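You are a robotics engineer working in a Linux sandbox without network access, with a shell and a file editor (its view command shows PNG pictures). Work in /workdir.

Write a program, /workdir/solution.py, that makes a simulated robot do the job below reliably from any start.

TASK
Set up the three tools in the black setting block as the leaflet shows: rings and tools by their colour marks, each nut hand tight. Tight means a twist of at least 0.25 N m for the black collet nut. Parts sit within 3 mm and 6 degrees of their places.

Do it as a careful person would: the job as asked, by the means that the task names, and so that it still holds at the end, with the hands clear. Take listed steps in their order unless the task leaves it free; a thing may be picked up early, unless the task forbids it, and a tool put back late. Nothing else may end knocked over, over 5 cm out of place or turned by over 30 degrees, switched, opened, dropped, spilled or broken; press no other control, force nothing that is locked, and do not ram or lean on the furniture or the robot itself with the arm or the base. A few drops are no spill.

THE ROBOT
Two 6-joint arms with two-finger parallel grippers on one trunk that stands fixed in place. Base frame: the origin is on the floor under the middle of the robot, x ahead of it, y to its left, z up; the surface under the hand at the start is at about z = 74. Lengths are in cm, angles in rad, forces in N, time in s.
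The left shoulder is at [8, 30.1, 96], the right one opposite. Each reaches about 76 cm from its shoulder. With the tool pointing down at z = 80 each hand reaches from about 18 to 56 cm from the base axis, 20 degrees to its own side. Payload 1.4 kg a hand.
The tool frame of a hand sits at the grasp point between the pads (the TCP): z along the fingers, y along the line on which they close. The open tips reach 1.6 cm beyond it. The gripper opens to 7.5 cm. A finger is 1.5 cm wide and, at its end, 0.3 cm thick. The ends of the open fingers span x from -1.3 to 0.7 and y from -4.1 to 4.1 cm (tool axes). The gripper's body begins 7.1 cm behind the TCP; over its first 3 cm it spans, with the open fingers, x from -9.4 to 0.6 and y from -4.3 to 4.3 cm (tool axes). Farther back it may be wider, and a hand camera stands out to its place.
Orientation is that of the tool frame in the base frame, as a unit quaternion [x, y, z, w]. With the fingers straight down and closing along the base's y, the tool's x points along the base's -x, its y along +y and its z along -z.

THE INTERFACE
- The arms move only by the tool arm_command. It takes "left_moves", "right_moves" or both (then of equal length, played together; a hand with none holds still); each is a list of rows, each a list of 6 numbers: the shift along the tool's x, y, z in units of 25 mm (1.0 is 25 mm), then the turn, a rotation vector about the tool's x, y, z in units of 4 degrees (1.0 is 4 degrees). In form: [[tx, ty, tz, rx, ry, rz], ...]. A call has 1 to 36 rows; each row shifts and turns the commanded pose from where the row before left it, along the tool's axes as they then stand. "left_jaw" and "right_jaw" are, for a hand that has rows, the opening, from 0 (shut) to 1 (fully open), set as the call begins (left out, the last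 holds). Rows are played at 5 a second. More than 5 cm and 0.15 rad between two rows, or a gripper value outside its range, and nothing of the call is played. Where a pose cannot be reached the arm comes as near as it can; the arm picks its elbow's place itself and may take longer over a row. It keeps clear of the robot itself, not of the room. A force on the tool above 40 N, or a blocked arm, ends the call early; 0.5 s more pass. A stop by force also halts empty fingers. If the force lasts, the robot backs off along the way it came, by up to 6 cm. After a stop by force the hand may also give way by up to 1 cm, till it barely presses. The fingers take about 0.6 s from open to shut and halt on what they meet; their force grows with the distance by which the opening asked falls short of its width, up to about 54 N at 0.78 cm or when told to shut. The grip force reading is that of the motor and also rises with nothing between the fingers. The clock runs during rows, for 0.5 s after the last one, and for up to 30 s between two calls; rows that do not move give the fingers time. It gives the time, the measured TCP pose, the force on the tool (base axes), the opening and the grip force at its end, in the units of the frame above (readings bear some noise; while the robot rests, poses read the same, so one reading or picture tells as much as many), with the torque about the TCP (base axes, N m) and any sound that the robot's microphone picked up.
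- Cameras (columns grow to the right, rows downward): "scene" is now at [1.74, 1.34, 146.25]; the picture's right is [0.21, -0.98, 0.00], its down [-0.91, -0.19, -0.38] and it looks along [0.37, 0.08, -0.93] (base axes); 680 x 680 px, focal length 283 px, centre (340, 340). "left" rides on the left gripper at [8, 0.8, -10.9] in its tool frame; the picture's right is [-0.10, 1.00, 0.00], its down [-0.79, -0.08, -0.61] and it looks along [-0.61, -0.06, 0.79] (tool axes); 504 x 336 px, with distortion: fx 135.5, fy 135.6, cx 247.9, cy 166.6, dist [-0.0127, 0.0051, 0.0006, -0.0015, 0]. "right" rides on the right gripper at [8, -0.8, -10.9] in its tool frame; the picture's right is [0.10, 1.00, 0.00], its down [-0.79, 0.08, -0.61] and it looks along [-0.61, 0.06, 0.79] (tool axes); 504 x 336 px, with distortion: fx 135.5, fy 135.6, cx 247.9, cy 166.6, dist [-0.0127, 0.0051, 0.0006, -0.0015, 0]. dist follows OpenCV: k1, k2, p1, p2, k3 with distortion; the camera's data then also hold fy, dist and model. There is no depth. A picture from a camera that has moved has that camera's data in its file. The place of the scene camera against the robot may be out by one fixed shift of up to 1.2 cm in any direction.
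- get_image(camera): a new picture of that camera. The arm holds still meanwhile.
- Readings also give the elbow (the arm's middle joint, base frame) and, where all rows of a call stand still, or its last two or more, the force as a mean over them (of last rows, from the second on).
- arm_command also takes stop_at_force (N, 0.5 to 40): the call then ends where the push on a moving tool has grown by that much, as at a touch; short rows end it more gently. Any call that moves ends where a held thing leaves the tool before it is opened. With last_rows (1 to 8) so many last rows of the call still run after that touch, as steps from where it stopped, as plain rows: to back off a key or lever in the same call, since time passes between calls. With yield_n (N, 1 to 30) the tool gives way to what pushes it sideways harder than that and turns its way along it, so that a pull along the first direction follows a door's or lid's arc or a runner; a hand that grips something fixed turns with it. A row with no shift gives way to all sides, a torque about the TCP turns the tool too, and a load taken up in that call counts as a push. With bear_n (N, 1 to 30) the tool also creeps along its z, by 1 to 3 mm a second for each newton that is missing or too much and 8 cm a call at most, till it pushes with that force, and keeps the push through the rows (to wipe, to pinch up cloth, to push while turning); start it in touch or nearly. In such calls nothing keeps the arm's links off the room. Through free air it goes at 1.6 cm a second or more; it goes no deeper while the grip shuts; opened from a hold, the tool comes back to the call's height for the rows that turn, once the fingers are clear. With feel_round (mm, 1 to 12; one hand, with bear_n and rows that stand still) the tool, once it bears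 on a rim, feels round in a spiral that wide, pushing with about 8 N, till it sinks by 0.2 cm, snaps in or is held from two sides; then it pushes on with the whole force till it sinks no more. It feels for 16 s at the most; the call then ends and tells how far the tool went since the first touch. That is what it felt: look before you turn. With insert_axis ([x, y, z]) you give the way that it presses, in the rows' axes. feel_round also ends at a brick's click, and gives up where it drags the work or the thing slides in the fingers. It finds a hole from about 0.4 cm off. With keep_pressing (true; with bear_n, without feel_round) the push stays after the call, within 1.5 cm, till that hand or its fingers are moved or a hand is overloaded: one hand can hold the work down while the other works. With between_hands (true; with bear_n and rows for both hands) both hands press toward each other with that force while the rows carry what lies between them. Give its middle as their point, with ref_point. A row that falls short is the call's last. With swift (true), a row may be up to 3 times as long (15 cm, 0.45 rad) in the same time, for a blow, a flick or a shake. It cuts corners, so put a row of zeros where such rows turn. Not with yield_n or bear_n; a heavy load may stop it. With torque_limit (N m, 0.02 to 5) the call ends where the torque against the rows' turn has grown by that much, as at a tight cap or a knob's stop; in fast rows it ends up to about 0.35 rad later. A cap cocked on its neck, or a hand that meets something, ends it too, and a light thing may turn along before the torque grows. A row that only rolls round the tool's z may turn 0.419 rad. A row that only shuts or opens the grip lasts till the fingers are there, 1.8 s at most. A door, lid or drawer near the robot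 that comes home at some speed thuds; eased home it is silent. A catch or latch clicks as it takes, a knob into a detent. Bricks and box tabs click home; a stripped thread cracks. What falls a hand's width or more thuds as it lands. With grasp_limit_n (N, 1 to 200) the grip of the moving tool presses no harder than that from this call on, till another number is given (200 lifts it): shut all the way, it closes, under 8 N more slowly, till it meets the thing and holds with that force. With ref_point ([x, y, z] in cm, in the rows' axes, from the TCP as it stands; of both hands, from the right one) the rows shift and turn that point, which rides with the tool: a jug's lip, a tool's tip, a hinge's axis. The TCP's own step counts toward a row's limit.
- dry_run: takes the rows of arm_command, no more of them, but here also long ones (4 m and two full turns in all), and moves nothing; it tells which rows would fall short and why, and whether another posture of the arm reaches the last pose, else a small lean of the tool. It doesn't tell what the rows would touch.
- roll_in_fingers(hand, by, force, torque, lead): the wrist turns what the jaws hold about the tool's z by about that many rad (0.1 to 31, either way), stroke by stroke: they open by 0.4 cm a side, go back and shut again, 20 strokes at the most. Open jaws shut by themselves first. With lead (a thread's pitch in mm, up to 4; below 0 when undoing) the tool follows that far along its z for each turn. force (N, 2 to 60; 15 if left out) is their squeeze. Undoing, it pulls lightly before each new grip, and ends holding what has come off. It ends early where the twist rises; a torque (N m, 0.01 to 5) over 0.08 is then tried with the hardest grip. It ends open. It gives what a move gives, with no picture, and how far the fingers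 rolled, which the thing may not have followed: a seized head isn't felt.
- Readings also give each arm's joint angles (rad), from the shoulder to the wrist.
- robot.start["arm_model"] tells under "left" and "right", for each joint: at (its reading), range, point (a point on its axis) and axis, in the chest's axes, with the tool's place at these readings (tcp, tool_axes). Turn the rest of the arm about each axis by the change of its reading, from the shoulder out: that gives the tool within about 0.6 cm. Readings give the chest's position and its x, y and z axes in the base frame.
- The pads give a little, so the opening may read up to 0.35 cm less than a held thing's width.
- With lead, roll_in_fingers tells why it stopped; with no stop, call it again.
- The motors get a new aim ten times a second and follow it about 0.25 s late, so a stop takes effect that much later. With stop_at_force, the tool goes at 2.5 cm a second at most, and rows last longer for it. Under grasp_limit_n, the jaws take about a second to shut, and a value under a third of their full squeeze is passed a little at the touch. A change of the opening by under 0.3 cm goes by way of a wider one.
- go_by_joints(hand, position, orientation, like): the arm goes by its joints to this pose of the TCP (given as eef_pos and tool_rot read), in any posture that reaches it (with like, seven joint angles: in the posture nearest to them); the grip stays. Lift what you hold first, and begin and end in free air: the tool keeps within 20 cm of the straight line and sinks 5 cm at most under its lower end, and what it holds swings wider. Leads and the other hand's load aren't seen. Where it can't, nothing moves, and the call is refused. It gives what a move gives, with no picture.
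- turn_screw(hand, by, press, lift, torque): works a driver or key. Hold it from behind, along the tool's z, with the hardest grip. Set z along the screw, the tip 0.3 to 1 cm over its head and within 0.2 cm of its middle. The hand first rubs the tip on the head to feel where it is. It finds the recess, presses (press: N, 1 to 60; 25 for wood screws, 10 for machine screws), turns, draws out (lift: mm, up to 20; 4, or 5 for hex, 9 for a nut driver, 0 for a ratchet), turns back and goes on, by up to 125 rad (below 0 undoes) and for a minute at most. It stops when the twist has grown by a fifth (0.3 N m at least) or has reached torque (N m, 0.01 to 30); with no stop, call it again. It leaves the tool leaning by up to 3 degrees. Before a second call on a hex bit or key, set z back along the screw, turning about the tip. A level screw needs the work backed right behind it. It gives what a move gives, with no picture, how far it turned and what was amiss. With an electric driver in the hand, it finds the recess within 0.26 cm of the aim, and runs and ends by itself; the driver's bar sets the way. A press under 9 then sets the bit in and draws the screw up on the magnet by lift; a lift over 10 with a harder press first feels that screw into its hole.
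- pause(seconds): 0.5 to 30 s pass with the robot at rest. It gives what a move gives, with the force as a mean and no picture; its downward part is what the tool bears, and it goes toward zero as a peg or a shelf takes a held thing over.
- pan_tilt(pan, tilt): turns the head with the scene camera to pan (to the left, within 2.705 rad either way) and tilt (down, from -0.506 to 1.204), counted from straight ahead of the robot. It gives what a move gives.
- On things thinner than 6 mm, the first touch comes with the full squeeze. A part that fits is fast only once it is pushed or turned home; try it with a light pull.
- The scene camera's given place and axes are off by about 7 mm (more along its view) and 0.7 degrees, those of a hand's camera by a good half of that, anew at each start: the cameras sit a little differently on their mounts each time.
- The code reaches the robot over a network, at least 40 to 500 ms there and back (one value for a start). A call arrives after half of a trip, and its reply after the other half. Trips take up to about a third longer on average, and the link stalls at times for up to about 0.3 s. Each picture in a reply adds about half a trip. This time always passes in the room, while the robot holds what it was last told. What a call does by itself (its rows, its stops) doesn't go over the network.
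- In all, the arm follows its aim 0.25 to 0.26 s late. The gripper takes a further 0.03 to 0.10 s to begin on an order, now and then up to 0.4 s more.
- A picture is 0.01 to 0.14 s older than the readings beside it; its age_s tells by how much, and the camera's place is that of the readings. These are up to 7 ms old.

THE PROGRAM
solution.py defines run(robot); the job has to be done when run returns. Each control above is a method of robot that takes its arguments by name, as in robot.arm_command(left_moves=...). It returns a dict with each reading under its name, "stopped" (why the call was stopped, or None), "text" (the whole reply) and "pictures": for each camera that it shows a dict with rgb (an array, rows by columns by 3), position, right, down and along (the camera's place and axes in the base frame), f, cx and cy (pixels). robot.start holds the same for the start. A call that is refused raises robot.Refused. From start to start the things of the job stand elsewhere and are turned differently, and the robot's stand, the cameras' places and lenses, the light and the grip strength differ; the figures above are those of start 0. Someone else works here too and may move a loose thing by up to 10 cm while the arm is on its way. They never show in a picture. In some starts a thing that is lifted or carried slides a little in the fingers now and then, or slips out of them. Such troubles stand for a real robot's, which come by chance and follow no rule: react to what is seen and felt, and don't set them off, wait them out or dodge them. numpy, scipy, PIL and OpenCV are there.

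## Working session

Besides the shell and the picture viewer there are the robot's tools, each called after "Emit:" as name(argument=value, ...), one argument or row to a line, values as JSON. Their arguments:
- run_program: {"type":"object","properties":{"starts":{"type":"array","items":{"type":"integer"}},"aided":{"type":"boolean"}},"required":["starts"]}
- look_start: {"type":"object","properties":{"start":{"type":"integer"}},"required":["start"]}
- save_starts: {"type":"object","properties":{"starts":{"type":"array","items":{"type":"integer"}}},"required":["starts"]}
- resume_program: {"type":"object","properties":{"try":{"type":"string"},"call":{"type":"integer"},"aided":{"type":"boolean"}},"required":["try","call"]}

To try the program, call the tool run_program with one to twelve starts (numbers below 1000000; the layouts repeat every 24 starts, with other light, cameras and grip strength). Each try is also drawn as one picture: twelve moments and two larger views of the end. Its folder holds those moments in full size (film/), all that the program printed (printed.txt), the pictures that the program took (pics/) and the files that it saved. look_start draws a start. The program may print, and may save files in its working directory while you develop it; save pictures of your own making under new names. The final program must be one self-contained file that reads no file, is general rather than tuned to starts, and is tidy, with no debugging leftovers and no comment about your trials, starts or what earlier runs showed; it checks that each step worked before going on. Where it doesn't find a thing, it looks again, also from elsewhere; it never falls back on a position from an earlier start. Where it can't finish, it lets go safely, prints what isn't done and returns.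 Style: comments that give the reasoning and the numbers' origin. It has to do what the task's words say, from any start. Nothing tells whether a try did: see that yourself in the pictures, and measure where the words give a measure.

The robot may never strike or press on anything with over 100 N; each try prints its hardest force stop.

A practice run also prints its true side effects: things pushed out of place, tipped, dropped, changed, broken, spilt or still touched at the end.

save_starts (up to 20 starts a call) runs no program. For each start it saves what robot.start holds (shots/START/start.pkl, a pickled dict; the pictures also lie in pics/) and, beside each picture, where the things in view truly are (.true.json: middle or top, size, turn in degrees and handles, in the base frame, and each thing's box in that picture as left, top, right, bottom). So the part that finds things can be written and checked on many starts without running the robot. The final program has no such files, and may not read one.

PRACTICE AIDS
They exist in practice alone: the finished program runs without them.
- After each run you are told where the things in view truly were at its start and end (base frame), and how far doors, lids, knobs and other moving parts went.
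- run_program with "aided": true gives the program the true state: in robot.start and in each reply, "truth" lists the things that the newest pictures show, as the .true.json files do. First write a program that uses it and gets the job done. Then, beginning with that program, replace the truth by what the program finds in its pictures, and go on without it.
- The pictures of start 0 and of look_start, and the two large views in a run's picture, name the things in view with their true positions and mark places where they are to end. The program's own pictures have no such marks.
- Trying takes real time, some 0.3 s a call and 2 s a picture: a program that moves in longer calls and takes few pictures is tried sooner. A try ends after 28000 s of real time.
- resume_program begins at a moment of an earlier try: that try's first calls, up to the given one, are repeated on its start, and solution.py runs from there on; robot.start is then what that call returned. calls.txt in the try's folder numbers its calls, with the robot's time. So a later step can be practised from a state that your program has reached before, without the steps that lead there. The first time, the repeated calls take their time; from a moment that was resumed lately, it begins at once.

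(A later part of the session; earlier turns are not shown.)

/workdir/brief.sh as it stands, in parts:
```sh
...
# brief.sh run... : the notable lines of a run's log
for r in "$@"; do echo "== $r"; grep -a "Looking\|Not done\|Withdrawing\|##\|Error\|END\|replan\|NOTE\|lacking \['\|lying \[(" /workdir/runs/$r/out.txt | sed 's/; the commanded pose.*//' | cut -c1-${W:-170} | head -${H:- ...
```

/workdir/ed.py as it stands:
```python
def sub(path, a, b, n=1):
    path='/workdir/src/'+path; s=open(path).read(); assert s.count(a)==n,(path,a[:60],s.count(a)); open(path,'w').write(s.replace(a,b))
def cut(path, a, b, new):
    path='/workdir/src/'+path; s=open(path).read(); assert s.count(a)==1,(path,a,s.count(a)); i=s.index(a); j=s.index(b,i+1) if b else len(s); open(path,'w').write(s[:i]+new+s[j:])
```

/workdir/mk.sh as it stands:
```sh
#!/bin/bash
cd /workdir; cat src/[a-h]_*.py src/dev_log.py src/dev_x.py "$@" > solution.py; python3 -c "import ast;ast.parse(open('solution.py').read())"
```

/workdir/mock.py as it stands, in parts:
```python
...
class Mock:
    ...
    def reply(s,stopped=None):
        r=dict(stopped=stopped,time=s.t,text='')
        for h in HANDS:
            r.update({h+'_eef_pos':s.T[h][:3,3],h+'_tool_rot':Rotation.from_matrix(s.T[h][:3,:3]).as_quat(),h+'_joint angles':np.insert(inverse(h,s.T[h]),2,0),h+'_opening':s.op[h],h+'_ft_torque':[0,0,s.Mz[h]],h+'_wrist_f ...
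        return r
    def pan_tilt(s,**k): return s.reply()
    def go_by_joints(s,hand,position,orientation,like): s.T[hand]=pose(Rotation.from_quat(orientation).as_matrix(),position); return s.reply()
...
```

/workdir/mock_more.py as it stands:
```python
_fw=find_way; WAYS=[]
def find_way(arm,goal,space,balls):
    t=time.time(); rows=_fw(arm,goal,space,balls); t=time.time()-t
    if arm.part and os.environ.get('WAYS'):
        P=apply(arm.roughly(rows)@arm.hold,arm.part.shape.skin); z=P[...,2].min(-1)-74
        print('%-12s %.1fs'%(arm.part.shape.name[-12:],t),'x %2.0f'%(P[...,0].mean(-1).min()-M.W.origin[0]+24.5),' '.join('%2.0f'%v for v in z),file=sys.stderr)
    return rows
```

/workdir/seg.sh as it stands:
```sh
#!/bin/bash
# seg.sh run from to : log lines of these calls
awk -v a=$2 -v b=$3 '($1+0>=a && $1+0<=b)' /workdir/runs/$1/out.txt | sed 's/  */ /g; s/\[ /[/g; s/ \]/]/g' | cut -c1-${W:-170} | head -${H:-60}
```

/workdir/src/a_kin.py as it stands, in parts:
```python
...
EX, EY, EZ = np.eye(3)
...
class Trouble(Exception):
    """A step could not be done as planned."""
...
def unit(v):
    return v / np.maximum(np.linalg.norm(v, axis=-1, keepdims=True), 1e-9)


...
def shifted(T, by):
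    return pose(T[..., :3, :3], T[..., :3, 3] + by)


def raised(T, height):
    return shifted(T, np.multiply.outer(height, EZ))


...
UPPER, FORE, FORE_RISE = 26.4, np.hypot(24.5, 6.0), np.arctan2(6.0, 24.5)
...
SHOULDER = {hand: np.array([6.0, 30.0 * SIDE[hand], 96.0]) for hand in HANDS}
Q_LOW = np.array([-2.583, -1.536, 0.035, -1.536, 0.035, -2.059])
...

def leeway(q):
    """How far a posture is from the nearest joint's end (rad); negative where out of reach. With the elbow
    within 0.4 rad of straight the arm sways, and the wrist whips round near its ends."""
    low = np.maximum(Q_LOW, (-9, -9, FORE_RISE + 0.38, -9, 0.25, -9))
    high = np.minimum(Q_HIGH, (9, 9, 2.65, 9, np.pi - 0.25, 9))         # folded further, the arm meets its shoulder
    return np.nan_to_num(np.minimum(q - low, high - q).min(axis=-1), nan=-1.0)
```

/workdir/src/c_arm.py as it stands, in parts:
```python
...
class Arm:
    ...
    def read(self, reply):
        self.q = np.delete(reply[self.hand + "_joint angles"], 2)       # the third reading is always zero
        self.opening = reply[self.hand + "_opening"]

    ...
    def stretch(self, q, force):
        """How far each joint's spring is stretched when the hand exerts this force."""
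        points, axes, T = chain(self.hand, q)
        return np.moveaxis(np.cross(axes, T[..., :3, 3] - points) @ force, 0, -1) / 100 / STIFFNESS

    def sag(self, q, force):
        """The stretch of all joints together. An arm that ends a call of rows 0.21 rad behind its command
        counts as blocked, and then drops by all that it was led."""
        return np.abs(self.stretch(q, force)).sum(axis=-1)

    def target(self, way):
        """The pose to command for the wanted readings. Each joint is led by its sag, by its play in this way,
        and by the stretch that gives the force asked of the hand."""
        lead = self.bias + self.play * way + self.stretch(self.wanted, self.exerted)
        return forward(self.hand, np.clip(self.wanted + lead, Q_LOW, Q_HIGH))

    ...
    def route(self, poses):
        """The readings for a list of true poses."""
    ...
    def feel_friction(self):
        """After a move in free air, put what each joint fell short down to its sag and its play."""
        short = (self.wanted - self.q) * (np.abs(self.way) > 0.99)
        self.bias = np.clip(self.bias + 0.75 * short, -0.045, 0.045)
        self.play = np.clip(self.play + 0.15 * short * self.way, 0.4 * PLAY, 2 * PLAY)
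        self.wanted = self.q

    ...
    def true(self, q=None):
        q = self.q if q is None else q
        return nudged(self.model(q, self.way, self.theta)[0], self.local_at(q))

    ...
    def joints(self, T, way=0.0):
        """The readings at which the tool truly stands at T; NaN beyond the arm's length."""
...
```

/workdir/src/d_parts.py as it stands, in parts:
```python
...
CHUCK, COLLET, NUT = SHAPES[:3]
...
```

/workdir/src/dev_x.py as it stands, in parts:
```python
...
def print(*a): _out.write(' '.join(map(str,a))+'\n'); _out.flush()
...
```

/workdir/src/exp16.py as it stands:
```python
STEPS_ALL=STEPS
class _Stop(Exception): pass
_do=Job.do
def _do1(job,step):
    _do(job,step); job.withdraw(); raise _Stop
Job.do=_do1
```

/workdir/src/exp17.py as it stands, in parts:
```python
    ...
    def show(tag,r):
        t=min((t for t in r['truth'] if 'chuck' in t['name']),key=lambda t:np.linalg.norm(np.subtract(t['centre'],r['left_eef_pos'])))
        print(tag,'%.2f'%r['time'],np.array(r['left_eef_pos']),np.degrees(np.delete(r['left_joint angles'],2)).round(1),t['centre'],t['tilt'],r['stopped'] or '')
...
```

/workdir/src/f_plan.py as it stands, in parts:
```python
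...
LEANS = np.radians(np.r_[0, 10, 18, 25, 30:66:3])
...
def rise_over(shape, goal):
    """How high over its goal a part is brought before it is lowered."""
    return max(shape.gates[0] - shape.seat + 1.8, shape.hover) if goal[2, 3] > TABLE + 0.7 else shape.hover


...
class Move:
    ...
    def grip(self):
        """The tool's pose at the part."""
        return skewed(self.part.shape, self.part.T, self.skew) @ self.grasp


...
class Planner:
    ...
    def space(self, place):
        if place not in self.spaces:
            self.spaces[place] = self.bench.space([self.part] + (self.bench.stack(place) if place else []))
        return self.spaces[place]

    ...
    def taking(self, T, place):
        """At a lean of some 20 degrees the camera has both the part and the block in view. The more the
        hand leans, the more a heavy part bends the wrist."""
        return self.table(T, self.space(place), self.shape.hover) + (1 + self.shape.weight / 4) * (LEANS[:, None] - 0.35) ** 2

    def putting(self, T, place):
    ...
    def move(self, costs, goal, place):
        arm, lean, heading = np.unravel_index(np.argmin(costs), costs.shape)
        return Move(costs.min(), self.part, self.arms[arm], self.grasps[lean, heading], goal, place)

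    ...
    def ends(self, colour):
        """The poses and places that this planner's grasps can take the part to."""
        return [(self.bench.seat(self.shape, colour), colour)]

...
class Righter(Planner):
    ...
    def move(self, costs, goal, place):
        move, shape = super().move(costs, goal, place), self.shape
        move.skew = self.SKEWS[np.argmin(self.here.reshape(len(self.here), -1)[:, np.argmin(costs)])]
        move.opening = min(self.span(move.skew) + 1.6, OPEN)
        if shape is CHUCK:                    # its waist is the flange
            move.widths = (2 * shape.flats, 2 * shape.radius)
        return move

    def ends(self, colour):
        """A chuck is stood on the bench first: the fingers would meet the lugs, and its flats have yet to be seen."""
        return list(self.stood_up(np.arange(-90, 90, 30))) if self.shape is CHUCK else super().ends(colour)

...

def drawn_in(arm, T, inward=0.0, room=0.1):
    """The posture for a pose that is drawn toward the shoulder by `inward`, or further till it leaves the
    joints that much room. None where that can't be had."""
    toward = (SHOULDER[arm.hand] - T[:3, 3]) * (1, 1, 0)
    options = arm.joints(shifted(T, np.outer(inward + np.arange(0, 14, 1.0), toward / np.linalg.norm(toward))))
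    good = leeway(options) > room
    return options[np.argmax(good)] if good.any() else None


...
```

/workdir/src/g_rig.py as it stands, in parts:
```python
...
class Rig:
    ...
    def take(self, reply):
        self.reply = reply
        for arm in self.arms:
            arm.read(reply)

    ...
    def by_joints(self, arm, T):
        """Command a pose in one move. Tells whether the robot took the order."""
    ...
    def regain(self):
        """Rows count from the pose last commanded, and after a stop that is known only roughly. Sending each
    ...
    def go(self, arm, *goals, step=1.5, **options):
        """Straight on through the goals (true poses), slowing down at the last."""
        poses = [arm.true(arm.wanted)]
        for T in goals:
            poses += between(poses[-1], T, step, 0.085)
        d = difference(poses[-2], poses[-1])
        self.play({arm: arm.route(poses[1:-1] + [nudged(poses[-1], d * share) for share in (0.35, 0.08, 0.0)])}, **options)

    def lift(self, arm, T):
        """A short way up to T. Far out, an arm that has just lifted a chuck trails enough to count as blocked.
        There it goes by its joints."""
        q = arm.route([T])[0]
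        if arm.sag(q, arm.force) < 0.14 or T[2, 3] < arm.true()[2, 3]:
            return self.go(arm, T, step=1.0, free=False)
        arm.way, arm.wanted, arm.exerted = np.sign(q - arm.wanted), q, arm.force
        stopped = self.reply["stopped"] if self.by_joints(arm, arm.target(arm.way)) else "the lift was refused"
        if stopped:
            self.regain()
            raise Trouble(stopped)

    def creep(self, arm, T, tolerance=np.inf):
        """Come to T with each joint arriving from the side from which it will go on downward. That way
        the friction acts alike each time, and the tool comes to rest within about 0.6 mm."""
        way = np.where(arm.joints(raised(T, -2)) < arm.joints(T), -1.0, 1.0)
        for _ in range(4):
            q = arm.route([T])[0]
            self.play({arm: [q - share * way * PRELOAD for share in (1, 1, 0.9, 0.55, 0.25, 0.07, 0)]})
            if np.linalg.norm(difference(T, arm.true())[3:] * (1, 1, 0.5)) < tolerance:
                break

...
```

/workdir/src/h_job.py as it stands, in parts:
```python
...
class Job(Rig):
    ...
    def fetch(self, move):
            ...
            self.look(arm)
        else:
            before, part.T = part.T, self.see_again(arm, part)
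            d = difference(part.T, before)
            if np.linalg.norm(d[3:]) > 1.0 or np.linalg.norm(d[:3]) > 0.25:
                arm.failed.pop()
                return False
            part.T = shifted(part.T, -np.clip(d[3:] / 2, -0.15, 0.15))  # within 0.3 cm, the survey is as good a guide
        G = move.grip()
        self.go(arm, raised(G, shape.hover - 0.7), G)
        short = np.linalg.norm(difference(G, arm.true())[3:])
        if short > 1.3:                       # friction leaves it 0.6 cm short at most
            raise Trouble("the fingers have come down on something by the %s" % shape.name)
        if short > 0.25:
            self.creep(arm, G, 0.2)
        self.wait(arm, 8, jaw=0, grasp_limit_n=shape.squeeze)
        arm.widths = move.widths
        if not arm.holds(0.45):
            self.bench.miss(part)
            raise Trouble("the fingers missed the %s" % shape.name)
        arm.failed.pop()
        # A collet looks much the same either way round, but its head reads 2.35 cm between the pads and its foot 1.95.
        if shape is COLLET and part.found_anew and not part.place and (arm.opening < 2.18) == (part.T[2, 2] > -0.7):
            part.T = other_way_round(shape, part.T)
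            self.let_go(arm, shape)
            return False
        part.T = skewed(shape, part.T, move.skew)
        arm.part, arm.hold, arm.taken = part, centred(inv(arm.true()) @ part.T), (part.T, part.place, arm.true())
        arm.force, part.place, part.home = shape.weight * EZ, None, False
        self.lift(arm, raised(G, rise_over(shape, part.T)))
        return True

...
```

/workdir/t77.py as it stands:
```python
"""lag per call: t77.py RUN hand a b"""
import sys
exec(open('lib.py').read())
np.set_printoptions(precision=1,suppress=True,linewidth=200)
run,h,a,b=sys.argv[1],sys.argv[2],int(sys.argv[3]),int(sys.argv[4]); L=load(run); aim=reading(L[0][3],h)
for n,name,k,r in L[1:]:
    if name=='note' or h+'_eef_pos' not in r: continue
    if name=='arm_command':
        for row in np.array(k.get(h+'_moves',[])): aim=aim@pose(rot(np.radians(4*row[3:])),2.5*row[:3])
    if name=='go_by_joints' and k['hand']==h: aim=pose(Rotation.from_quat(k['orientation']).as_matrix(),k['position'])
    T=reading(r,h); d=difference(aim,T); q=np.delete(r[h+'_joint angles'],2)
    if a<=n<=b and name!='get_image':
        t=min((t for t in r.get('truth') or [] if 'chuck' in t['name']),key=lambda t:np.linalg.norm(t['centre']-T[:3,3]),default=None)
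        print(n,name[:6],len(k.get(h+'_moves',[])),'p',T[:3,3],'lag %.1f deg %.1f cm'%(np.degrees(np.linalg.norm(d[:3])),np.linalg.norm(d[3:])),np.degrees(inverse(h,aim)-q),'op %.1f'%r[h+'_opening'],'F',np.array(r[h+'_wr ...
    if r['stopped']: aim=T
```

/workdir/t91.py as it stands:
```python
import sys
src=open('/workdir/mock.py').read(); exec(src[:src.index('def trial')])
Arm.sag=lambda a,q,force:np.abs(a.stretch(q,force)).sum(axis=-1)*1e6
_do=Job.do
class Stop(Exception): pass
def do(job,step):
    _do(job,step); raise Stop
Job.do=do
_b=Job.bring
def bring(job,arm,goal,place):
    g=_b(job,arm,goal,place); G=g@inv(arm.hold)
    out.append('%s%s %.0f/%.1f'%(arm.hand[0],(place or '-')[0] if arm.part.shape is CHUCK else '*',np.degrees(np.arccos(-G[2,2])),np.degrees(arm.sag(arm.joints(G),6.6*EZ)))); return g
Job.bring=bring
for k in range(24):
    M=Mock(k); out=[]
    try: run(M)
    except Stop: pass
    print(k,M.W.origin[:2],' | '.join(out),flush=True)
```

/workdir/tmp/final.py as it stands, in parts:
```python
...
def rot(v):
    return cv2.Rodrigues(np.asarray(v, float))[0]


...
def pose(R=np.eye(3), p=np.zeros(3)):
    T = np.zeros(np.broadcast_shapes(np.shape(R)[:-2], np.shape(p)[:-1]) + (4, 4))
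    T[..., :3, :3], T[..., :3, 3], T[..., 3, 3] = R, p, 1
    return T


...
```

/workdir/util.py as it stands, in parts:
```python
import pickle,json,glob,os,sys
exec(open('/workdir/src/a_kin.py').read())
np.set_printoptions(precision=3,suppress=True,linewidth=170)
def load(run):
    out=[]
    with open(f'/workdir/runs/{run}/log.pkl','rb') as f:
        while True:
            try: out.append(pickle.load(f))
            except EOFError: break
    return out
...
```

```bash
cd /workdir; H=12 ./seg.sh 030_start183 23 42; python t77.py 030_start183 left 28 34; python - <<'E'
exec(open('/workdir/lib.py').read())
np.set_printoptions(precision=1,suppress=True,linewidth=200)
for run,c in (('030_start183',31),('035_start255',31),('037_start183',32)):
    L=load(run); notes=[(n,k) for n,name,k,r in L if name=='note' and 'arms' in k and 'left' in k['arms']]
    aim=None
    for n,name,k,r in L:
        if n==c-1 and name=='go_by_joints': aim=pose(Rotation.from_quat(k['orientation']).as_matrix(),k['position'])
        if n==c and name=='arm_command':
            P=[aim[:3,3]]
            for row in np.array(k['left_moves']): aim=aim@pose(rot(np.radians(4*row[3:])),2.5*row[:3]); P.append(aim[:3,3])
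            print(run,np.array(P).T)
E
```

```text
 23 35.3 SURVEY origin [57.8 4.4 74.] lacking [] lying [] cpu 10 mem 368
 23 35.3 FETCH collet chuck [66.53 8.77 74.] left lean 57 head -3 cost 1.7 -> red 
 27 57.0 locate share 0.59 [-0.56 -0. -0.12] [0.33 -0.28 0.19]
 27 57.0 seen score 1.14 moved [-0.39 -0.26 0.] true-est [0.45 0.29 0.01] tilt 0/0 dyaw 0
 28 60.0 at grasp [-0.03 -0.09 0.06]
 30 63.5 lifted op 3.95 true-est [0.01 0.53 -0.25] tilt 4/5 dyaw -0
 33 69.3 locate share 0.59 [-0.14 0.34 0.4] [0.37 0.57 -0.25]
 33 69.3 inhand d [0.02 -0. 0.02] true-est [1.4 0.22 -0.19] tilt 17/2 dyaw 0
 38 80.6 crept 4 [0.37 -0.03 0.66]
 39 82.6 down cmd 2.00 foot [1.71 -0.07 4.23] F [-3.8 0.9 1.5] true-est [0.73 0. -0.01] tilt 7/4 dyaw 1
28 arm_co 7 p [68.5  9.1 79.8] lag 0.8 deg 1.3 cm [-0.3  0.7  0.8 -0.9 -0.  -0.4] op 6.0 F [-1.3  0.3  1. ] ([68.3, 8.3, 78.9], 0) 
29 arm_co 8 p [68.6  9.1 79.8] lag 1.1 deg 1.2 cm [-0.3  0.7  0.6 -0.3 -0.2 -0.3] op 4.0 F [-3.2  0.6  2.5] ([68.3, 8.3, 78.9], 0) 
30 go_by_ 0 p [67.4  9.7 81.6] lag 15.4 deg 11.1 cm [-0.2 -5.3 -3.1 -7.1  1.1 -0.6] op 4.0 F [  2.6  -1.3 -10.1] ([66.5, 9.1, 80.2], 4) 
31 arm_co 13 p [59.1 15.2 84.6] lag 12.1 deg 7.0 cm [-0.1 -2.9 -1.8 -7.2  1.9 -0. ] op 4.0 F [ 1.7 -2.3 -5.3] ([59.9, 14.4, 83.5], 18) 
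32 arm_co 7 p [59.6 15.2 85.2] lag 12.2 deg 7.1 cm [-0.1 -2.6 -1.9 -7.8  0.8 -0.5] op 4.0 F [-1.  -0.2 -6.2] ([60.3, 14.6, 84.2], 17) 
34 arm_co 4 p [60.  14.4 85. ] lag 11.8 deg 6.4 cm [ 0.4 -1.8 -1.7 -8.3  0.8  0.3] op 4.0 F [-0.1  0.3 -4.9] ([60.8, 14.0, 84.1], 17) 
030_start183 [[71.4 71.4 71.3 70.8 70.4 69.6 68.5 67.3 65.9 64.5 63.4 62.9 62.7 62.6]
 [ 8.7  8.7  8.8  9.1  9.5 10.2 11.  11.9 12.7 13.6 14.2 14.5 14.6 14.7]
 [91.9 92.1 92.8 92.9 93.8 94.  93.9 93.8 93.5 93.1 92.5 91.9 91.5 90.6]]
035_start255 [[71.9 71.7 71.4 71.  70.5 69.8 68.8 67.5 66.1 64.8 63.7 63.2 62.9 62.9]
 [ 8.8  8.9  9.   9.2  9.7 10.2 11.  11.8 12.7 13.6 14.2 14.5 14.7 14.7]
 [92.8 92.7 93.  94.1 95.3 96.1 96.3 96.1 95.9 95.3 94.3 93.3 90.6 90.3]]
037_start183 [[71.1 71.  70.7 70.3 69.4 68.3 66.5 64.7 63.5 63.1 62.9 62.8 62.6 62.4 62.4 62.4]
 [ 8.1  8.1  8.2  8.3  7.8  6.8  5.5  4.6  4.8  6.7  9.  11.5 13.2 14.2 14.4 14.4]
 [91.6 91.7 92.1 93.1 94.2 95.  95.  94.8 94.3 93.7 93.  92.3 91.8 91.5 91.4 91.4]]
```

```bash
cd /workdir; python - <<'E'
from ed import *
sub('a_kin.py','''def leeway(q):
    """How far a posture is from the nearest joint's end (rad); negative where out of reach. With the elbow
    within 0.4 rad of straight the arm sways, and the wrist whips round near its ends."""
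    low = np.maximum(Q_LOW, (-9, -9, FORE_RISE + 0.38, -9, 0.25, -9))
''','''# With the elbow within 0.4 rad of straight the arm sways by centimetres, which the readings don't show.
# With a chuck in the hand, it is only still from 0.5 rad on.
STRETCHED, STRETCHED_LADEN = FORE_RISE + 0.38, FORE_RISE + 0.55


def leeway(q):
    """How far a posture is from the nearest joint's end (rad); negative where out of reach. The wrist
    whips round near its ends."""
    low = np.maximum(Q_LOW, (-9, -9, STRETCHED, -9, 0.25, -9))
''')
sub('f_plan.py','''        hand leans, the more a heavy part bends the wrist."""
        return self.table(T, self.space(place), self.shape.hover) + (1 + self.shape.weight / 4) * (LEANS[:, None] - 0.35) ** 2
''','''        hand leans, the more a heavy part bends the wrist, but the less the elbow has to stretch."""
        table = self.table(T, self.space(place), self.shape.hover)
        if self.shape is CHUCK:
            elbows = np.array([arm.joints(raised(T @ self.grasps, self.shape.hover))[..., 2] for arm in self.arms])
            table += 50 * np.fmax(STRETCHED_LADEN + 0.07 - elbows, 0)
        return table + (1 + self.shape.weight / 4) * (LEANS[:, None] - 0.35) ** 2
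''')
sub('f_plan.py','''def drawn_in(arm, T, inward=0.0, room=0.1):
    """The posture for a pose that is drawn toward the shoulder by `inward`, or further till it leaves the
    joints that much room. None where that can't be had."""
    toward = (SHOULDER[arm.hand] - T[:3, 3]) * (1, 1, 0)
    options = arm.joints(shifted(T, np.outer(inward + np.arange(0, 14, 1.0), toward / np.linalg.norm(toward))))
    good = leeway(options) > room
    return options[np.argmax(good)] if good.any() else None
''','''def nearer(arm, T, distances):
    """The pose drawn toward the arm's shoulder by each of these distances."""
    return shifted(T, np.outer(distances, unit((SHOULDER[arm.hand] - T[:3, 3]) * (1, 1, 0))))


def eased(arm, T):
    """The pose drawn in by up to 2 cm, till the arm can bear a chuck there."""
    options = nearer(arm, T, np.linspace(0, 2, 9))
    good = arm.joints(options)[:, 2] > STRETCHED_LADEN
    return options[np.argmax(good) if good.any() else -1]


def drawn_in(arm, T, inward=0.0, room=0.1):
    """The posture for a pose that is drawn in by `inward`, or further till it leaves the joints that much
    room. None where that can't be had."""
    options = arm.joints(nearer(arm, T, inward + np.arange(0, 14, 1.0)))
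    good = leeway(options) > room
    return options[np.argmax(good)] if good.any() else None
''')
cut('g_rig.py','''        """A short way up to T.''','''    def creep(''','''        """A short way up to T. Far out, an arm that has just lifted a chuck trails enough to count as blocked.
        There it goes by its joints: first it takes up the weight, and at the end it is left to come to rest."""
        start, q = arm.wanted, arm.route([T])[0]
        if arm.sag(q, arm.force) < 0.14 or T[2, 3] < arm.true()[2, 3]:
            return self.go(arm, T, step=1.0, free=False)
        laden, arm.way, arm.exerted = arm.exerted.any(), np.sign(q - start), arm.force
        for share in (1.0,) if laden else (0.15, 1.0):
            arm.wanted = start + share * (q - start)
            stopped = self.reply["stopped"] if self.by_joints(arm, arm.target(arm.way)) else "the lift was refused"
            if stopped:
                self.regain()
                raise Trouble(stopped)
        if not laden:
            self.take(self.robot.pause(seconds=1.0))
            arm.feel_friction()

''')
sub('h_job.py','''        G = move.grip()
        self.go(arm, raised(G, shape.hover - 0.7), G)
''','''        G = move.grip()
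        if leeway(arm.joints(raised(G, np.array([0, shape.hover])))).min() < 0:     # the look has shown it to be farther
            arm.failed.pop()
            return False
        self.go(arm, raised(G, shape.hover - 0.7), G)
''')
sub('h_job.py','''        arm.force, part.place, part.home = shape.weight * EZ, None, False
        self.lift(arm, raised(G, rise_over(shape, part.T)))
''','''        above = raised(G, rise_over(shape, part.T))
        above = eased(arm, above) if shape is CHUCK and not part.place else above
        arm.force, part.place, part.home = shape.weight * EZ, None, False
        self.lift(arm, above)
''')
E
grep -n "def pause" mock.py mock_more.py 2>/dev/null; sed -i 's/    def pan_tilt(s,\*\*k): return s.reply()/    def pan_tilt(s,**k): return s.reply()\n    def pause(s,**k): return s.reply()/' mock.py; cat >> t91.py <<'E'
E
sed -i 's/for k in range(24):/for k in map(int,sys.argv[1:] or range(24)):/' t91.py; timeout 560 python t91.py 1 2 6 7 8 9 11 12 15 16 17 19 20 22
```

```text
1 [49.5 18.9] lg 18/4.7 | ly 10/3.4 | lr 45/9.0
2 [ 49.5 -11.1] ly 39/9.3 | rg 33/5.2 | lr 39/8.3
6 [54.5 13.9] ly 18/4.9 | lg 30/7.3 | lr 42/9.0
7 [59.5  3.9] ly 39/9.3 | lr 48/9.7 | l- 63/9.8 | rg 39/9.2
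8 [ 49.5 -11.1] rg 18/4.5 | ly 39/9.3 | lr 45/9.5
9 [ 54.5 -16.1] r* 33/7.2 | ry 18/4.8 | lr 39/9.3 | rg 51/9.4
11 [49.5 -6.1] lr 18/4.9 | ly 39/9.0 | rg 45/9.4
12 [59.5  8.9] l* 51/10.0 | ly 36/8.7 | lg 42/9.4 | lr 63/9.7
15 [59.5  3.9] l- 54/9.6 | rg 36/8.4 | lr 33/8.1 | ly 39/9.0
16 [54.5 -6.1] lr 42/9.4 | rg 18/4.8 | ly 39/9.1
17 [54.5 13.9] lr 18/4.8 | ly 25/6.2 | lg 60/9.6
19 [54.5  8.9] rg 45/9.6 | ly 25/6.4 | lr 18/4.8
20 [54.5 -1.1] r* 45/8.9 | lr 25/6.4 | ly 36/8.7 | lg 42/9.9
22 [49.5 -6.1] lr 18/4.9 | ly 33/8.1 | rg 48/9.6
```

```bash
cd /workdir; sed -i 's/    _do(job,step); job.withdraw(); raise _Stop/    _do(job,step); job.withdraw(); raise _Stop("stop after chucks")/' src/exp16.py; ./mk.sh src/exp16.py
```

```text
(no output)
```

Emit:
run_program(
  starts=[255,231,183,223,180,161],
  aided=true,
)

```text
start 255: the program ran to its end; ended at 243 s after 128 calls; force stops 0; side effects: none; picture: runs/039_start255/film.png
truly, at the start (base frame, cm): bare collet chuck middle [47.7, 28.7, 78.9], turned 103.0 degrees; red marker ring middle [43.4, 18.9, 74.7], turned -93.0 degrees; spring collet middle [42.8, -26.2, 75.7], turned -127.0 degrees; twist drill middle [65.9, -29.6, 80.2], turned 0.0 degrees; bare collet chuck middle [48.7, -5.6, 78.9], turned -172.0 degrees; yellow marker ring middle [52.0, 20.8, 74.7], turned 91.0 degrees; spring collet middle [50.2, -12.8, 75.7], turned 153.0 degrees; countersink middle [72.5, -31.3, 78.3], turned -79.0 degrees; bare collet chuck middle [68.3, 8.3, 78.9], turned -95.0 degrees; green marker ring middle [51.6, 38.0, 74.7], turned 21.0 degrees; spring collet middle [46.7, -37.4, 75.7], turned -53.0 degrees; edge finder middle [65.9, -24.1, 80.1], turned 0.0 degrees; black collet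 nut middle [44.6, 3.0, 75.2], turned -155.0 degrees; black collet nut middle [40.8, -10.1, 75.2], turned 62.0 degrees; black collet nut middle [43.8, -18.2, 75.2], turned -171.0 degrees; brass bush middle [43.9, -54.1, 75.0], turned -90.0 degrees
truly, at the end (base frame, cm): bare collet chuck middle [59.4, 13.9, 79.9], turned 90.0 degrees; red marker ring middle [43.4, 18.9, 74.7], turned -93.0 degrees; spring collet middle [42.8, -26.2, 75.7], turned -127.0 degrees; twist drill middle [65.9, -29.6, 80.2], turned 0.0 degrees; bare collet chuck middle [59.4, -6.1, 79.9], turned -91.0 degrees; yellow marker ring middle [52.0, 20.8, 74.7], turned 91.0 degrees; spring collet middle [50.2, -12.8, 75.7], turned 153.0 degrees; countersink middle [72.5, -31.3, 78.3], turned -79.0 degrees; bare collet chuck middle [59.4, 4.0, 79.9], turned -87.0 degrees; green marker ring middle [51.6, 38.0, 74.7], turned 21.0 degrees; spring collet middle [46.7, -37.4, 75.7], turned -53.0 degrees; edge finder middle [65.9, -24.1, 80.1], turned 0.0 degrees; black collet nut middle [44.6, 3.0, 75.2], turned -155.0 degrees; black collet nut middle [40.8, -10.1, 75.2], turned 62.0 degrees; black collet nut middle [43.8, -18.2, 75.2], turned -171.0 degrees; aluminium gripper finger middle [43.9, 57.9, 77.1], turned -90.0 degrees
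CRASH

start 231: the program ran to its end; ended at 236 s after 109 calls; force stops 0; side effects: none; picture: runs/039_start231/film.png
truly, at the start (base frame, cm): bare collet chuck middle [47.7, 28.7, 78.9], turned 103.0 degrees; red marker ring middle [43.4, 18.9, 74.7], turned -93.0 degrees; spring collet middle [42.8, -26.2, 75.7], turned -127.0 degrees; twist drill middle [65.9, -29.6, 80.2], turned 0.0 degrees; bare collet chuck middle [48.7, -5.6, 78.9], turned -172.0 degrees; yellow marker ring middle [52.0, 20.8, 74.7], turned 91.0 degrees; spring collet middle [50.2, -12.8, 75.7], turned 153.0 degrees; countersink middle [72.5, -31.3, 78.3], turned -79.0 degrees; bare collet chuck middle [68.3, 8.3, 78.9], turned -95.0 degrees; green marker ring middle [51.6, 38.0, 74.7], turned 21.0 degrees; spring collet middle [46.7, -37.4, 75.7], turned -53.0 degrees; edge finder middle [65.9, -24.1, 80.1], turned 0.0 degrees; black collet nut middle [44.6, 3.0, 75.2], turned -155.0 degrees; black collet nut middle [40.8, -10.1, 75.2], turned 62.0 degrees; black collet nut middle [43.8, -18.2, 75.2], turned -171.0 degrees; brass bush middle [43.9, -54.1, 75.0], turned -90.0 degrees
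truly, at the end (base frame, cm): bare collet chuck middle [59.4, 13.9, 79.9], turned 90.0 degrees; red marker ring middle [43.4, 18.9, 74.7], turned -93.0 degrees; spring collet middle [42.8, -26.2, 75.7], turned -127.0 degrees; twist drill middle [65.9, -29.6, 80.2], turned 0.0 degrees; bare collet chuck middle [59.4, -6.1, 79.9], turned -90.0 degrees; yellow marker ring middle [52.0, 20.8, 74.7], turned 91.0 degrees; spring collet middle [50.2, -12.8, 75.7], turned 153.0 degrees; countersink middle [72.5, -31.3, 78.3], turned -79.0 degrees; bare collet chuck middle [59.4, 3.9, 79.9], turned -91.0 degrees; green marker ring middle [51.6, 38.0, 74.7], turned 21.0 degrees; spring collet middle [46.7, -37.4, 75.7], turned -53.0 degrees; edge finder middle [65.9, -24.1, 80.1], turned 0.0 degrees; black collet nut middle [44.6, 3.0, 75.2], turned -155.0 degrees; black collet nut middle [40.8, -10.1, 75.2], turned 62.0 degrees; black collet nut middle [43.8, -18.2, 75.2], turned -171.0 degrees; aluminium gripper finger middle [43.9, 57.9, 77.1], turned -90.0 degrees
CRASH

start 183: the program ran to its end; ended at 298 s after 137 calls; force stops 0; side effects: none; picture: runs/039_start183/film.png
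truly, at the start (base frame, cm): bare collet chuck middle [47.7, 28.7, 78.9], turned 103.0 degrees; red marker ring middle [43.4, 18.9, 74.7], turned -93.0 degrees; spring collet middle [42.8, -26.2, 75.7], turned -127.0 degrees; twist drill middle [65.9, -29.6, 80.2], turned 0.0 degrees; bare collet chuck middle [48.7, -5.6, 78.9], turned -172.0 degrees; yellow marker ring middle [52.0, 20.8, 74.7], turned 91.0 degrees; spring collet middle [50.2, -12.8, 75.7], turned 153.0 degrees; countersink middle [72.5, -31.3, 78.3], turned -79.0 degrees; bare collet chuck middle [68.3, 8.3, 78.9], turned -95.0 degrees; green marker ring middle [51.6, 38.0, 74.7], turned 21.0 degrees; spring collet middle [46.7, -37.4, 75.7], turned -53.0 degrees; edge finder middle [65.9, -24.1, 80.1], turned 0.0 degrees; black collet nut middle [44.6, 3.0, 75.2], turned -155.0 degrees; black collet nut middle [40.8, -10.1, 75.2], turned 62.0 degrees; black collet nut middle [43.8, -18.2, 75.2], turned -171.0 degrees; brass bush middle [43.9, -54.1, 75.0], turned -90.0 degrees
truly, at the end (base frame, cm): bare collet chuck middle [59.4, 13.9, 79.9], turned 88.0 degrees; red marker ring middle [43.4, 18.9, 74.7], turned -93.0 degrees; spring collet middle [42.8, -26.2, 75.7], turned -127.0 degrees; twist drill middle [65.9, -29.6, 80.2], turned 0.0 degrees; bare collet chuck middle [59.4, -6.1, 79.9], turned -91.0 degrees; yellow marker ring middle [52.0, 20.8, 74.7], turned 91.0 degrees; spring collet middle [50.2, -12.8, 75.7], turned 153.0 degrees; countersink middle [72.5, -31.3, 78.3], turned -79.0 degrees; bare collet chuck middle [59.4, 3.9, 79.9], turned -89.0 degrees; green marker ring middle [51.6, 38.0, 74.7], turned 21.0 degrees; spring collet middle [46.7, -37.4, 75.7], turned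 -53.0 degrees; edge finder middle [65.9, -24.1, 80.1], turned 0.0 degrees; black collet nut middle [44.6, 3.0, 75.2], turned -155.0 degrees; black collet nut middle [40.8, -10.1, 75.2], turned 62.0 degrees; black collet nut middle [43.8, -18.2, 75.2], turned -171.0 degrees; aluminium gripper finger middle [43.9, 57.9, 77.1], turned -90.0 degrees
CRASH

start 223: the program ran to its end; ended at 384 s after 171 calls; force stops 0; side effects: none; picture: runs/039_start223/film.png
truly, at the start (base frame, cm): bare collet chuck middle [56.2, 30.4, 78.9], turned -19.0 degrees; red marker ring middle [40.2, 25.2, 74.7], turned 62.0 degrees; spring collet middle [47.4, 5.6, 75.7], turned 158.0 degrees; twist drill middle [66.8, -32.5, 80.2], turned -22.0 degrees; bare collet chuck middle [69.8, 31.2, 78.9], turned 155.0 degrees; yellow marker ring middle [51.8, 17.7, 74.7], turned -19.0 degrees; spring collet middle [56.3, -38.9, 75.7], turned -148.0 degrees; countersink middle [48.1, -29.2, 78.3], turned -152.0 degrees; bare collet chuck middle [74.6, 42.4, 78.9], turned 179.0 degrees; green marker ring middle [43.5, 41.4, 74.7], turned -60.0 degrees; spring collet middle [47.7, -7.3, 75.7], turned 178.0 degrees; edge finder middle [68.8, -27.4, 80.1], turned -22.0 degrees; black collet nut middle [40.1, 7.6, 75.2], turned -170.0 degrees; black collet nut middle [41.7, -6.2, 75.2], turned -160.0 degrees; black collet nut middle [44.9, -22.5, 75.2], turned 49.0 degrees; aluminium gripper finger middle [43.9, 50.9, 77.1], turned -90.0 degrees
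truly, at the end (base frame, cm): bare collet chuck middle [59.4, 13.9, 79.9], turned -87.0 degrees; red marker ring middle [40.2, 25.2, 74.7], turned 62.0 degrees; spring collet middle [47.4, 5.6, 75.7], turned 158.0 degrees; twist drill middle [66.8, -32.5, 80.2], turned -22.0 degrees; bare collet chuck middle [59.4, 3.9, 79.9], turned 91.0 degrees; yellow marker ring middle [51.8, 17.7, 74.7], turned -19.0 degrees; spring collet middle [56.3, -38.9, 75.7], turned -148.0 degrees; countersink middle [48.1, -29.2, 78.3], turned -152.0 degrees; bare collet chuck middle [59.4, -6.0, 79.9], turned 93.0 degrees; green marker ring middle [43.5, 41.4, 74.7], turned -60.0 degrees; spring collet middle [47.7, -7.3, 75.7], turned 178.0 degrees; edge finder middle [68.8, -27.4, 80.1], turned -22.0 degrees; black collet nut middle [40.1, 7.6, 75.2], turned -170.0 degrees; black collet nut middle [41.7, -6.2, 75.2], turned -160.0 degrees; black collet nut middle [44.9, -22.5, 75.2], turned 49.0 degrees; aluminium gripper finger middle [43.9, 57.9, 77.1], turned -90.0 degrees
CRASH

start 180: the program ran to its end; ended at 312 s after 132 calls; force stops 0; side effects: none; picture: runs/039_start180/film.png
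truly, at the start (base frame, cm): bare collet chuck middle [51.7, 31.6, 78.9], turned -29.0 degrees; red marker ring middle [41.0, 26.5, 74.7], turned -106.0 degrees; spring collet middle [68.6, 6.8, 75.7], turned -138.0 degrees; twist drill middle [67.9, -21.6, 80.2], turned 4.0 degrees; bare collet chuck middle [75.2, 37.3, 78.9], turned 19.0 degrees; yellow marker ring middle [50.7, 15.5, 74.7], turned -135.0 degrees; spring collet middle [47.9, -19.3, 75.7], turned 9.0 degrees; countersink middle [50.3, -31.2, 78.3], turned 10.0 degrees; bare collet chuck middle [60.2, 50.2, 78.9], turned 11.0 degrees; green marker ring middle [49.1, 41.8, 74.7], turned -114.0 degrees; spring collet middle [48.3, 6.3, 75.7], turned -135.0 degrees; edge finder middle [67.5, -16.1, 80.1], turned 4.0 degrees; black collet nut middle [41.4, 4.7, 75.2], turned -166.0 degrees; black collet nut middle [40.8, -5.9, 75.2], turned -164.0 degrees; black collet nut middle [39.4, -20.0, 75.2], turned 99.0 degrees; brass bush middle [43.9, -49.1, 75.0], turned -90.0 degrees
truly, at the end (base frame, cm): bare collet chuck middle [59.4, -1.1, 79.9], turned -91.0 degrees; red marker ring middle [41.0, 26.5, 74.7], turned -106.0 degrees; spring collet middle [47.2, 0.0, 75.7], turned -168.0 degrees; twist drill middle [67.9, -21.6, 80.2], turned 4.0 degrees; bare collet chuck middle [59.4, 18.9, 79.9], turned -90.0 degrees; yellow marker ring middle [50.7, 15.5, 74.7], turned -135.0 degrees; spring collet middle [47.9, -19.3, 75.7], turned 9.0 degrees; countersink middle [50.3, -31.2, 78.3], turned 10.0 degrees; bare collet chuck middle [59.4, 8.9, 79.9], turned -91.0 degrees; green marker ring middle [49.1, 41.8, 74.7], turned -114.0 degrees; spring collet middle [48.3, 6.3, 75.7], turned -135.0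 degrees; edge finder middle [67.5, -16.1, 80.1], turned 4.0 degrees; black collet nut middle [41.4, 4.7, 75.2], turned -166.0 degrees; black collet nut middle [40.8, -5.9, 75.2], turned -164.0 degrees; black collet nut middle [39.4, -20.0, 75.2], turned 99.0 degrees; aluminium gripper finger middle [43.9, 62.9, 77.1], turned -90.0 degrees
CRASH

start 161: the program ran to its end; ended at 302 s after 141 calls; force stops 0; side effects: none; picture: runs/039_start161/film.png
truly, at the start (base frame, cm): bare collet chuck middle [41.6, 36.4, 78.9], turned 94.0 degrees; red marker ring middle [45.4, 25.9, 74.7], turned -93.0 degrees; spring collet middle [37.6, 3.9, 75.7], turned -112.0 degrees; twist drill middle [58.3, -22.4, 80.2], turned -16.0 degrees; bare collet chuck middle [57.2, 47.1, 78.9], turned 120.0 degrees; yellow marker ring middle [35.7, 26.0, 74.7], turned -16.0 degrees; spring collet middle [40.7, -19.8, 75.7], turned -152.0 degrees; countersink middle [40.4, 19.1, 78.3], turned -64.0 degrees; bare collet chuck middle [71.8, 42.9, 78.9], turned 80.0 degrees; green marker ring middle [64.2, 36.3, 74.7], turned -91.0 degrees; spring collet middle [34.8, -26.4, 75.7], turned -20.0 degrees; edge finder middle [59.8, -17.1, 80.1], turned -16.0 degrees; black collet nut middle [42.7, 9.7, 75.2], turned 81.0 degrees; black collet nut middle [33.3, -1.7, 75.2], turned 79.0 degrees; black collet nut middle [39.6, -13.1, 75.2], turned 159.0 degrees; aluminium gripper finger middle [38.9, 60.9, 77.1], turned -90.0 degrees
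truly, at the end (base frame, cm): bare collet chuck middle [54.4, 23.9, 79.9], turned 90.0 degrees; red marker ring middle [45.4, 25.9, 74.7], turned -93.0 degrees; spring collet middle [37.6, 3.9, 75.7], turned -112.0 degrees; twist drill middle [58.3, -22.4, 80.2], turned -16.0 degrees; bare collet chuck middle [54.4, 13.9, 79.9], turned 90.0 degrees; yellow marker ring middle [35.7, 26.0, 74.7], turned -16.0 degrees; spring collet middle [40.7, -19.8, 75.7], turned -152.0 degrees; countersink middle [40.4, 19.1, 78.3], turned -64.0 degrees; bare collet chuck middle [54.4, 3.9, 79.9], turned 89.0 degrees; green marker ring middle [64.2, 36.3, 74.7], turned -91.0 degrees; spring collet middle [34.8, -26.4, 75.7], turned -20.0 degrees; edge finder middle [59.8, -17.1, 80.1], turned -16.0 degrees; black collet nut middle [42.7, 9.7, 75.2], turned 81.0 degrees; black collet nut middle [33.3, -1.7, 75.2], turned 79.0 degrees; black collet nut middle [39.6, -13.1, 75.2], turned 159.0 degrees; aluminium gripper finger middle [38.9, 60.9, 77.1], turned -90.0 degrees
truly, parts that move: white box inner wall turns from 90 (shut) to 0 (open) degrees: 0 at the start, 0 to 0 on the way, 0 at the end
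CRASH
```

```bash
cd /workdir; for s in 255 231 183 223 180 161; do echo == $s; grep -a "FETCH\|Looking\|##\|NOTE\|replan\|Error" runs/039_start$s/out.txt | sed 's/  */ /g; s/; the commanded.*//' | cut -c1-130; done; python t90.py 039 | head -6; python t92.py 039 | head -10
```

```text
== 255
 23 29.1 FETCH collet chuck [67.21 7.05 74. ] left lean 57 head -7 cost 9.2 -> [47.2 9.8] 
 39 72.2 FETCH collet chuck [46.73 27.42 74. ] left lean 36 head -6 cost 0.2 -> red 
 58 106.4 FETCH collet chuck [47.2 9.8 74. ] left lean 45 head -40 cost 0.6 -> yellow 
 83 148.8 FETCH collet chuck [47.7 -6.96 74. ] right lean 39 head -42 cost 0.7 -> green 
== 231
 23 35.6 FETCH collet chuck [66.6 7.62 74. ] left lean 57 head -5 cost 8.0 -> [46.8 10.2] 
 39 85.0 FETCH collet chuck [46.17 27.98 74. ] left lean 36 head -6 cost 0.2 -> red 
 57 120.9 FETCH collet chuck [46.8 10.2 74. ] left lean 45 head -40 cost 0.6 -> yellow 
 85 172.8 FETCH collet chuck [47.14 -6.32 74. ] right lean 39 head -31 cost 0.7 -> green 
== 183
 23 35.3 FETCH collet chuck [66.6 8.79 74. ] left lean 57 head -3 cost 7.4 -> [46.8 11.4] 
 41 88.4 FETCH collet chuck [46.19 29.16 74. ] left lean 36 head -6 cost 0.2 -> red 
 58 123.2 FETCH collet chuck [46.8 11.4 74. ] left lean 45 head -10 cost 0.6 -> yellow 
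Looking again: stopped (left hand): the held thing left the tool
 88 175.5 FETCH collet chuck [46.52 12.54 74. ] left lean 45 head -18 cost 0.5 -> yellow 
 112 231.1 FETCH collet chuck [47.15 -5.11 74. ] right lean 36 head -41 cost 0.6 -> green 
== 223
 23 37.3 FETCH collet chuck [56.31 29.02 74. ] left lean 30 head 31 cost 0.2 -> red 
 49 107.2 FETCH collet chuck [69.91 29.79 74. ] left lean 45 head -8 cost 5.8 -> [49.2 -2.2] 
Looking again: the collet chuck isn't where it was seen
 77 159.9 FETCH collet chuck [70.54 35.26 74. ] left lean 48 head 21 cost 6.1 -> [50.4 26.2] 
 98 215.8 FETCH collet chuck [50.4 26.2 74. ] left lean 39 head 0 cost 0.3 -> yellow 
 117 252.4 FETCH collet chuck [74.71 40.93 74. ] left lean 60 head 20 cost 8.9 -> [42.8 14.6] 
 137 300.2 FETCH collet chuck [42.8 14.6 74. ] right lean 39 head 20 cost 0.5 -> green 
 143 321.5 replan op 6.00 
 143 321.5 FETCH collet chuck [42.83 13.81 74. ] right lean 36 head 65 cost 0.2 -> green 
 146 328.3 replan op 6.00 
 146 328.3 FETCH collet chuck [42.81 13.72 74. ] right lean 39 head 22 cost 0.5 -> green 
== 180
 23 40.4 FETCH spring collet [67.67 6.6 74. ] left lean 51 head -10 cost 16.6 -> [46. -0.6] 
 42 98.4 FETCH collet chuck [59.17 49.79 74. ] left lean 39 head 49 cost 0.5 -> yellow 
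 70 163.8 FETCH collet chuck [50.73 31.26 74. ] left lean 42 head 31 cost 0.9 -> green 
 94 219.1 FETCH collet chuck [74.1 36.97 74. ] left lean 63 head 20 cost 7.9 -> [48.8 31. ] 
 109 257.2 FETCH collet chuck [48.8 31. 74. ] left lean 30 head 10 cost 0.1 -> red 
== 161
 23 34.8 FETCH collet chuck [41.41 36.49 74. ] left lean 18 head 3 cost 0.0 -> red 
 43 87.4 FETCH collet chuck [56.94 47.11 74. ] left lean 30 head 21 cost 0.1 -> yellow 
Looking again: stopped in row 11 (left hand): the held thing left the tool
 73 139.5 FETCH collet chuck [71.55 42.9 74. ] left lean 63 head 30 cost 3.3 -> green 
 101 205.7 FETCH collet chuck [41.76 35.24 76.9 ] left lean 40 head -19 cost 4.5 -> [42. 35.4] NOTE toppled skew 0 slant 50 goal u
 115 242.0 FETCH collet chuck [42. 35.4 74. ] left lean 25 head 10 cost 0.0 -> yellow 
 119 252.6 replan op 6.00 
 119 252.6 FETCH collet chuck [42.69 35.09 74. ] left lean 25 head -40 cost 0.2 -> yellow 
26
039_start161 l 50 lag 15.1 pred 7.1 sum 7.4 lean 31 [55.6 33.1 98. ] 
039_start255 l 36 lag 11.9 pred 9.3 sum 9.8 lean 49 [48.5 12.  80.2] 
039_start231 l 81 lag 11.4 pred 8.6 sum 9.0 lean 38 [60.   5.  81.2] 
039_start231 l 36 lag 11.1 pred 9.3 sum 9.9 lean 50 [49.3 11.8 79.6] 
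039_start180 l 84 lag 10.1 pred 9.5 sum 9.6 lean 42 [59.7 -1.3 87.5] 
39 161 l 83 et chuck go bend [0.75, 0.74] lo 0.23 0.6/1 0.7/1 0.5/0
39 183 l 35 et chuck go bend [0.63, 0.6] lo 1.47 0.9/1 0.9/2 0.8/1
39 180 l 35 g collet ar bend [0.66, 0.62] lo 0.62 0.1/0 0.4/0 0.4/0
39 180 l 81 et chuck go bend [1.72, 1.71] lo 0.64 0.3/1 0.3/1 0.3/0
39 223 l 131 et chuck go bend [0.69, 0.65] lo 1.42 0.8/2 0.9/1 0.7/1
39 255 l 33 et chuck go bend [0.7, 0.65] lo 1.93 0.2/2 0.2/2 1.0/2
39 180 l 103 et chuck go bend [0.69, 0.68] lo 1.60 0.4/2 0.4/1 0.5/1
39 231 l 33 et chuck go bend [0.7, 0.68] lo 1.90 0.2/2 0.2/1 1.0/1
39 161 l 125 et chuck ar bend [1.67, 1.57] lo 0.70 0.1/1 0.2/0 0.2/0
39 223 r 156 et chuck go bend [0.97, 0.96] lo 0.70 0.4/1 0.4/0 0.1/1
```

```bash
cd /workdir; H=14 ./seg.sh 039_start161 73 101; python - <<'E'
exec(open('/workdir/lib.py').read())
np.set_printoptions(precision=2,suppress=True,linewidth=200)
for n,name,k,r in load('039_start161'):
    if 80<=n<=100 and 'left_joint angles' in r and name!='get_image': print(n,name[:6],len(k.get('left_moves',[])),np.array(r['left_eef_pos']),np.delete(r['left_joint angles'],2))
E
```

```text
 73 139.5 SURVEY origin [54.2 14. 74.] lacking [] lying [('collet chuck', array([41.76, 35.24, 76.9]))] cpu 23 mem 376
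 73 139.5 FETCH collet chuck [71.55 42.9 74.] left lean 63 head 30 cost 3.3 -> green 
 77 160.8 seen score 1.83 moved [-0.09 -0.18 0.] true-est [0.15 0.29 0.01] tilt 0/0 dyaw 5
 78 164.0 at grasp [0.06 -0.12 -0.1]
 82 170.1 lifted op 3.90 true-est [-0.03 0.15 -0.23] tilt 3/2 dyaw 5
 85 178.6 inhand d [0.02 0.01 0.07] true-est [0.18 0.26 -0.19] tilt 1/2 dyaw 5
 89 187.6 crept 3 [-0.03 0.11 -0.06]
 90 189.4 down cmd 2.00 foot [0.18 0.22 3.26] F [-2.7 1.6 -1.3] true-est [0.29 0.07 -0.15] tilt 2/1 dyaw 4
 92 192.5 crept 1 [0.04 -0.07 -0.09]
 93 194.3 down cmd 2.00 foot [-0.36 -0.21 1.81] F [-6.4 7.9 -5.5] true-est [0.27 0.3 -0.2] tilt 0/0 dyaw 5
 94 196.2 down cmd -0.10 foot [-0.33 -0.33 0.7] F [-1. -2.9 -2.2] true-est [0.35 0.42 -0.19] tilt 0/0 dyaw 5
 95 197.6 down cmd -0.50 foot [-0.23 -0.35 0.7] F [-0.4 -3.7 -1.1] true-est [0.28 0.47 -0.19] tilt 1/1 dyaw 4
 96 199.2 down cmd -0.50 foot [-0.25 -0.2 0.75] F [-2. 1.8 -4.1] true-est [0.26 0.19 -0.04] tilt 1/1 dyaw 5
 97 200.9 down cmd -0.50 foot [-0.11 -0.34 0.22] F [1. -2.9 -5.7] true-est [0.18 0.36 -0.21] tilt 0/1 dyaw 5
80 go_by_ 0 [72.66 42.34 80.06] [-0.13  1.2   0.98 -0.03  1.82  0.2 ]
81 go_by_ 0 [71.85 42.41 83.61] [-0.14  1.11  0.97  0.1   1.82  0.2 ]
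82 pause 0 [71.86 42.44 83.61] [-0.14  1.11  0.97  0.09  1.82  0.2 ]
83 arm_co 27 [55.16  4.35 87.78] [0.7  1.07 0.8  1.01 2.59 1.26]
84 arm_co 7 [55.14  4.64 87.23] [0.69 1.07 0.83 0.99 2.59 1.26]
86 arm_co 4 [55.11  4.56 86.17] [0.7  1.07 0.86 0.94 2.61 1.25]
87 arm_co 7 [55.16  4.54 86.09] [0.7  1.08 0.87 0.93 2.62 1.25]
88 arm_co 7 [55.08  4.59 85.91] [0.7  1.08 0.86 0.94 2.62 1.26]
89 arm_co 7 [54.97  4.59 85.62] [0.7  1.08 0.88 0.93 2.62 1.26]
90 arm_co 5 [55.11  4.54 85.48] [0.71 1.08 0.9  0.9  2.64 1.25]
91 go_by_ 0 [54.84  4.56 85.81] [0.71 1.08 0.89 0.92 2.64 1.25]
92 arm_co 7 [54.81  4.23 85.66] [0.71 1.07 0.89 0.92 2.62 1.25]
93 arm_co 5 [54.67  4.36 84.04] [0.71 1.1  0.91 0.9  2.62 1.28]
94 arm_co 6 [54.81  4.43 82.98] [0.71 1.11 0.93 0.85 2.62 1.27]
95 arm_co 3 [54.82  4.42 82.92] [0.71 1.11 0.94 0.84 2.63 1.27]
96 arm_co 4 [54.92  4.21 83.2 ] [0.72 1.33 0.47 1.26 2.65 1.45]
97 arm_co 5 [54.82  4.47 82.21] [0.7  1.   1.18 0.53 2.59 1.08]
98 arm_co 3 [54.56  4.22 82.26] [0.71 1.   1.18 0.55 2.58 1.09]
99 arm_co 3 [54.84  4.07 82.58] [0.71 1.   1.17 0.55 2.59 1.09]
100 arm_co 6 [55.09  4.06 87.79] [0.7  0.93 1.1  0.68 2.59 1.09]
```

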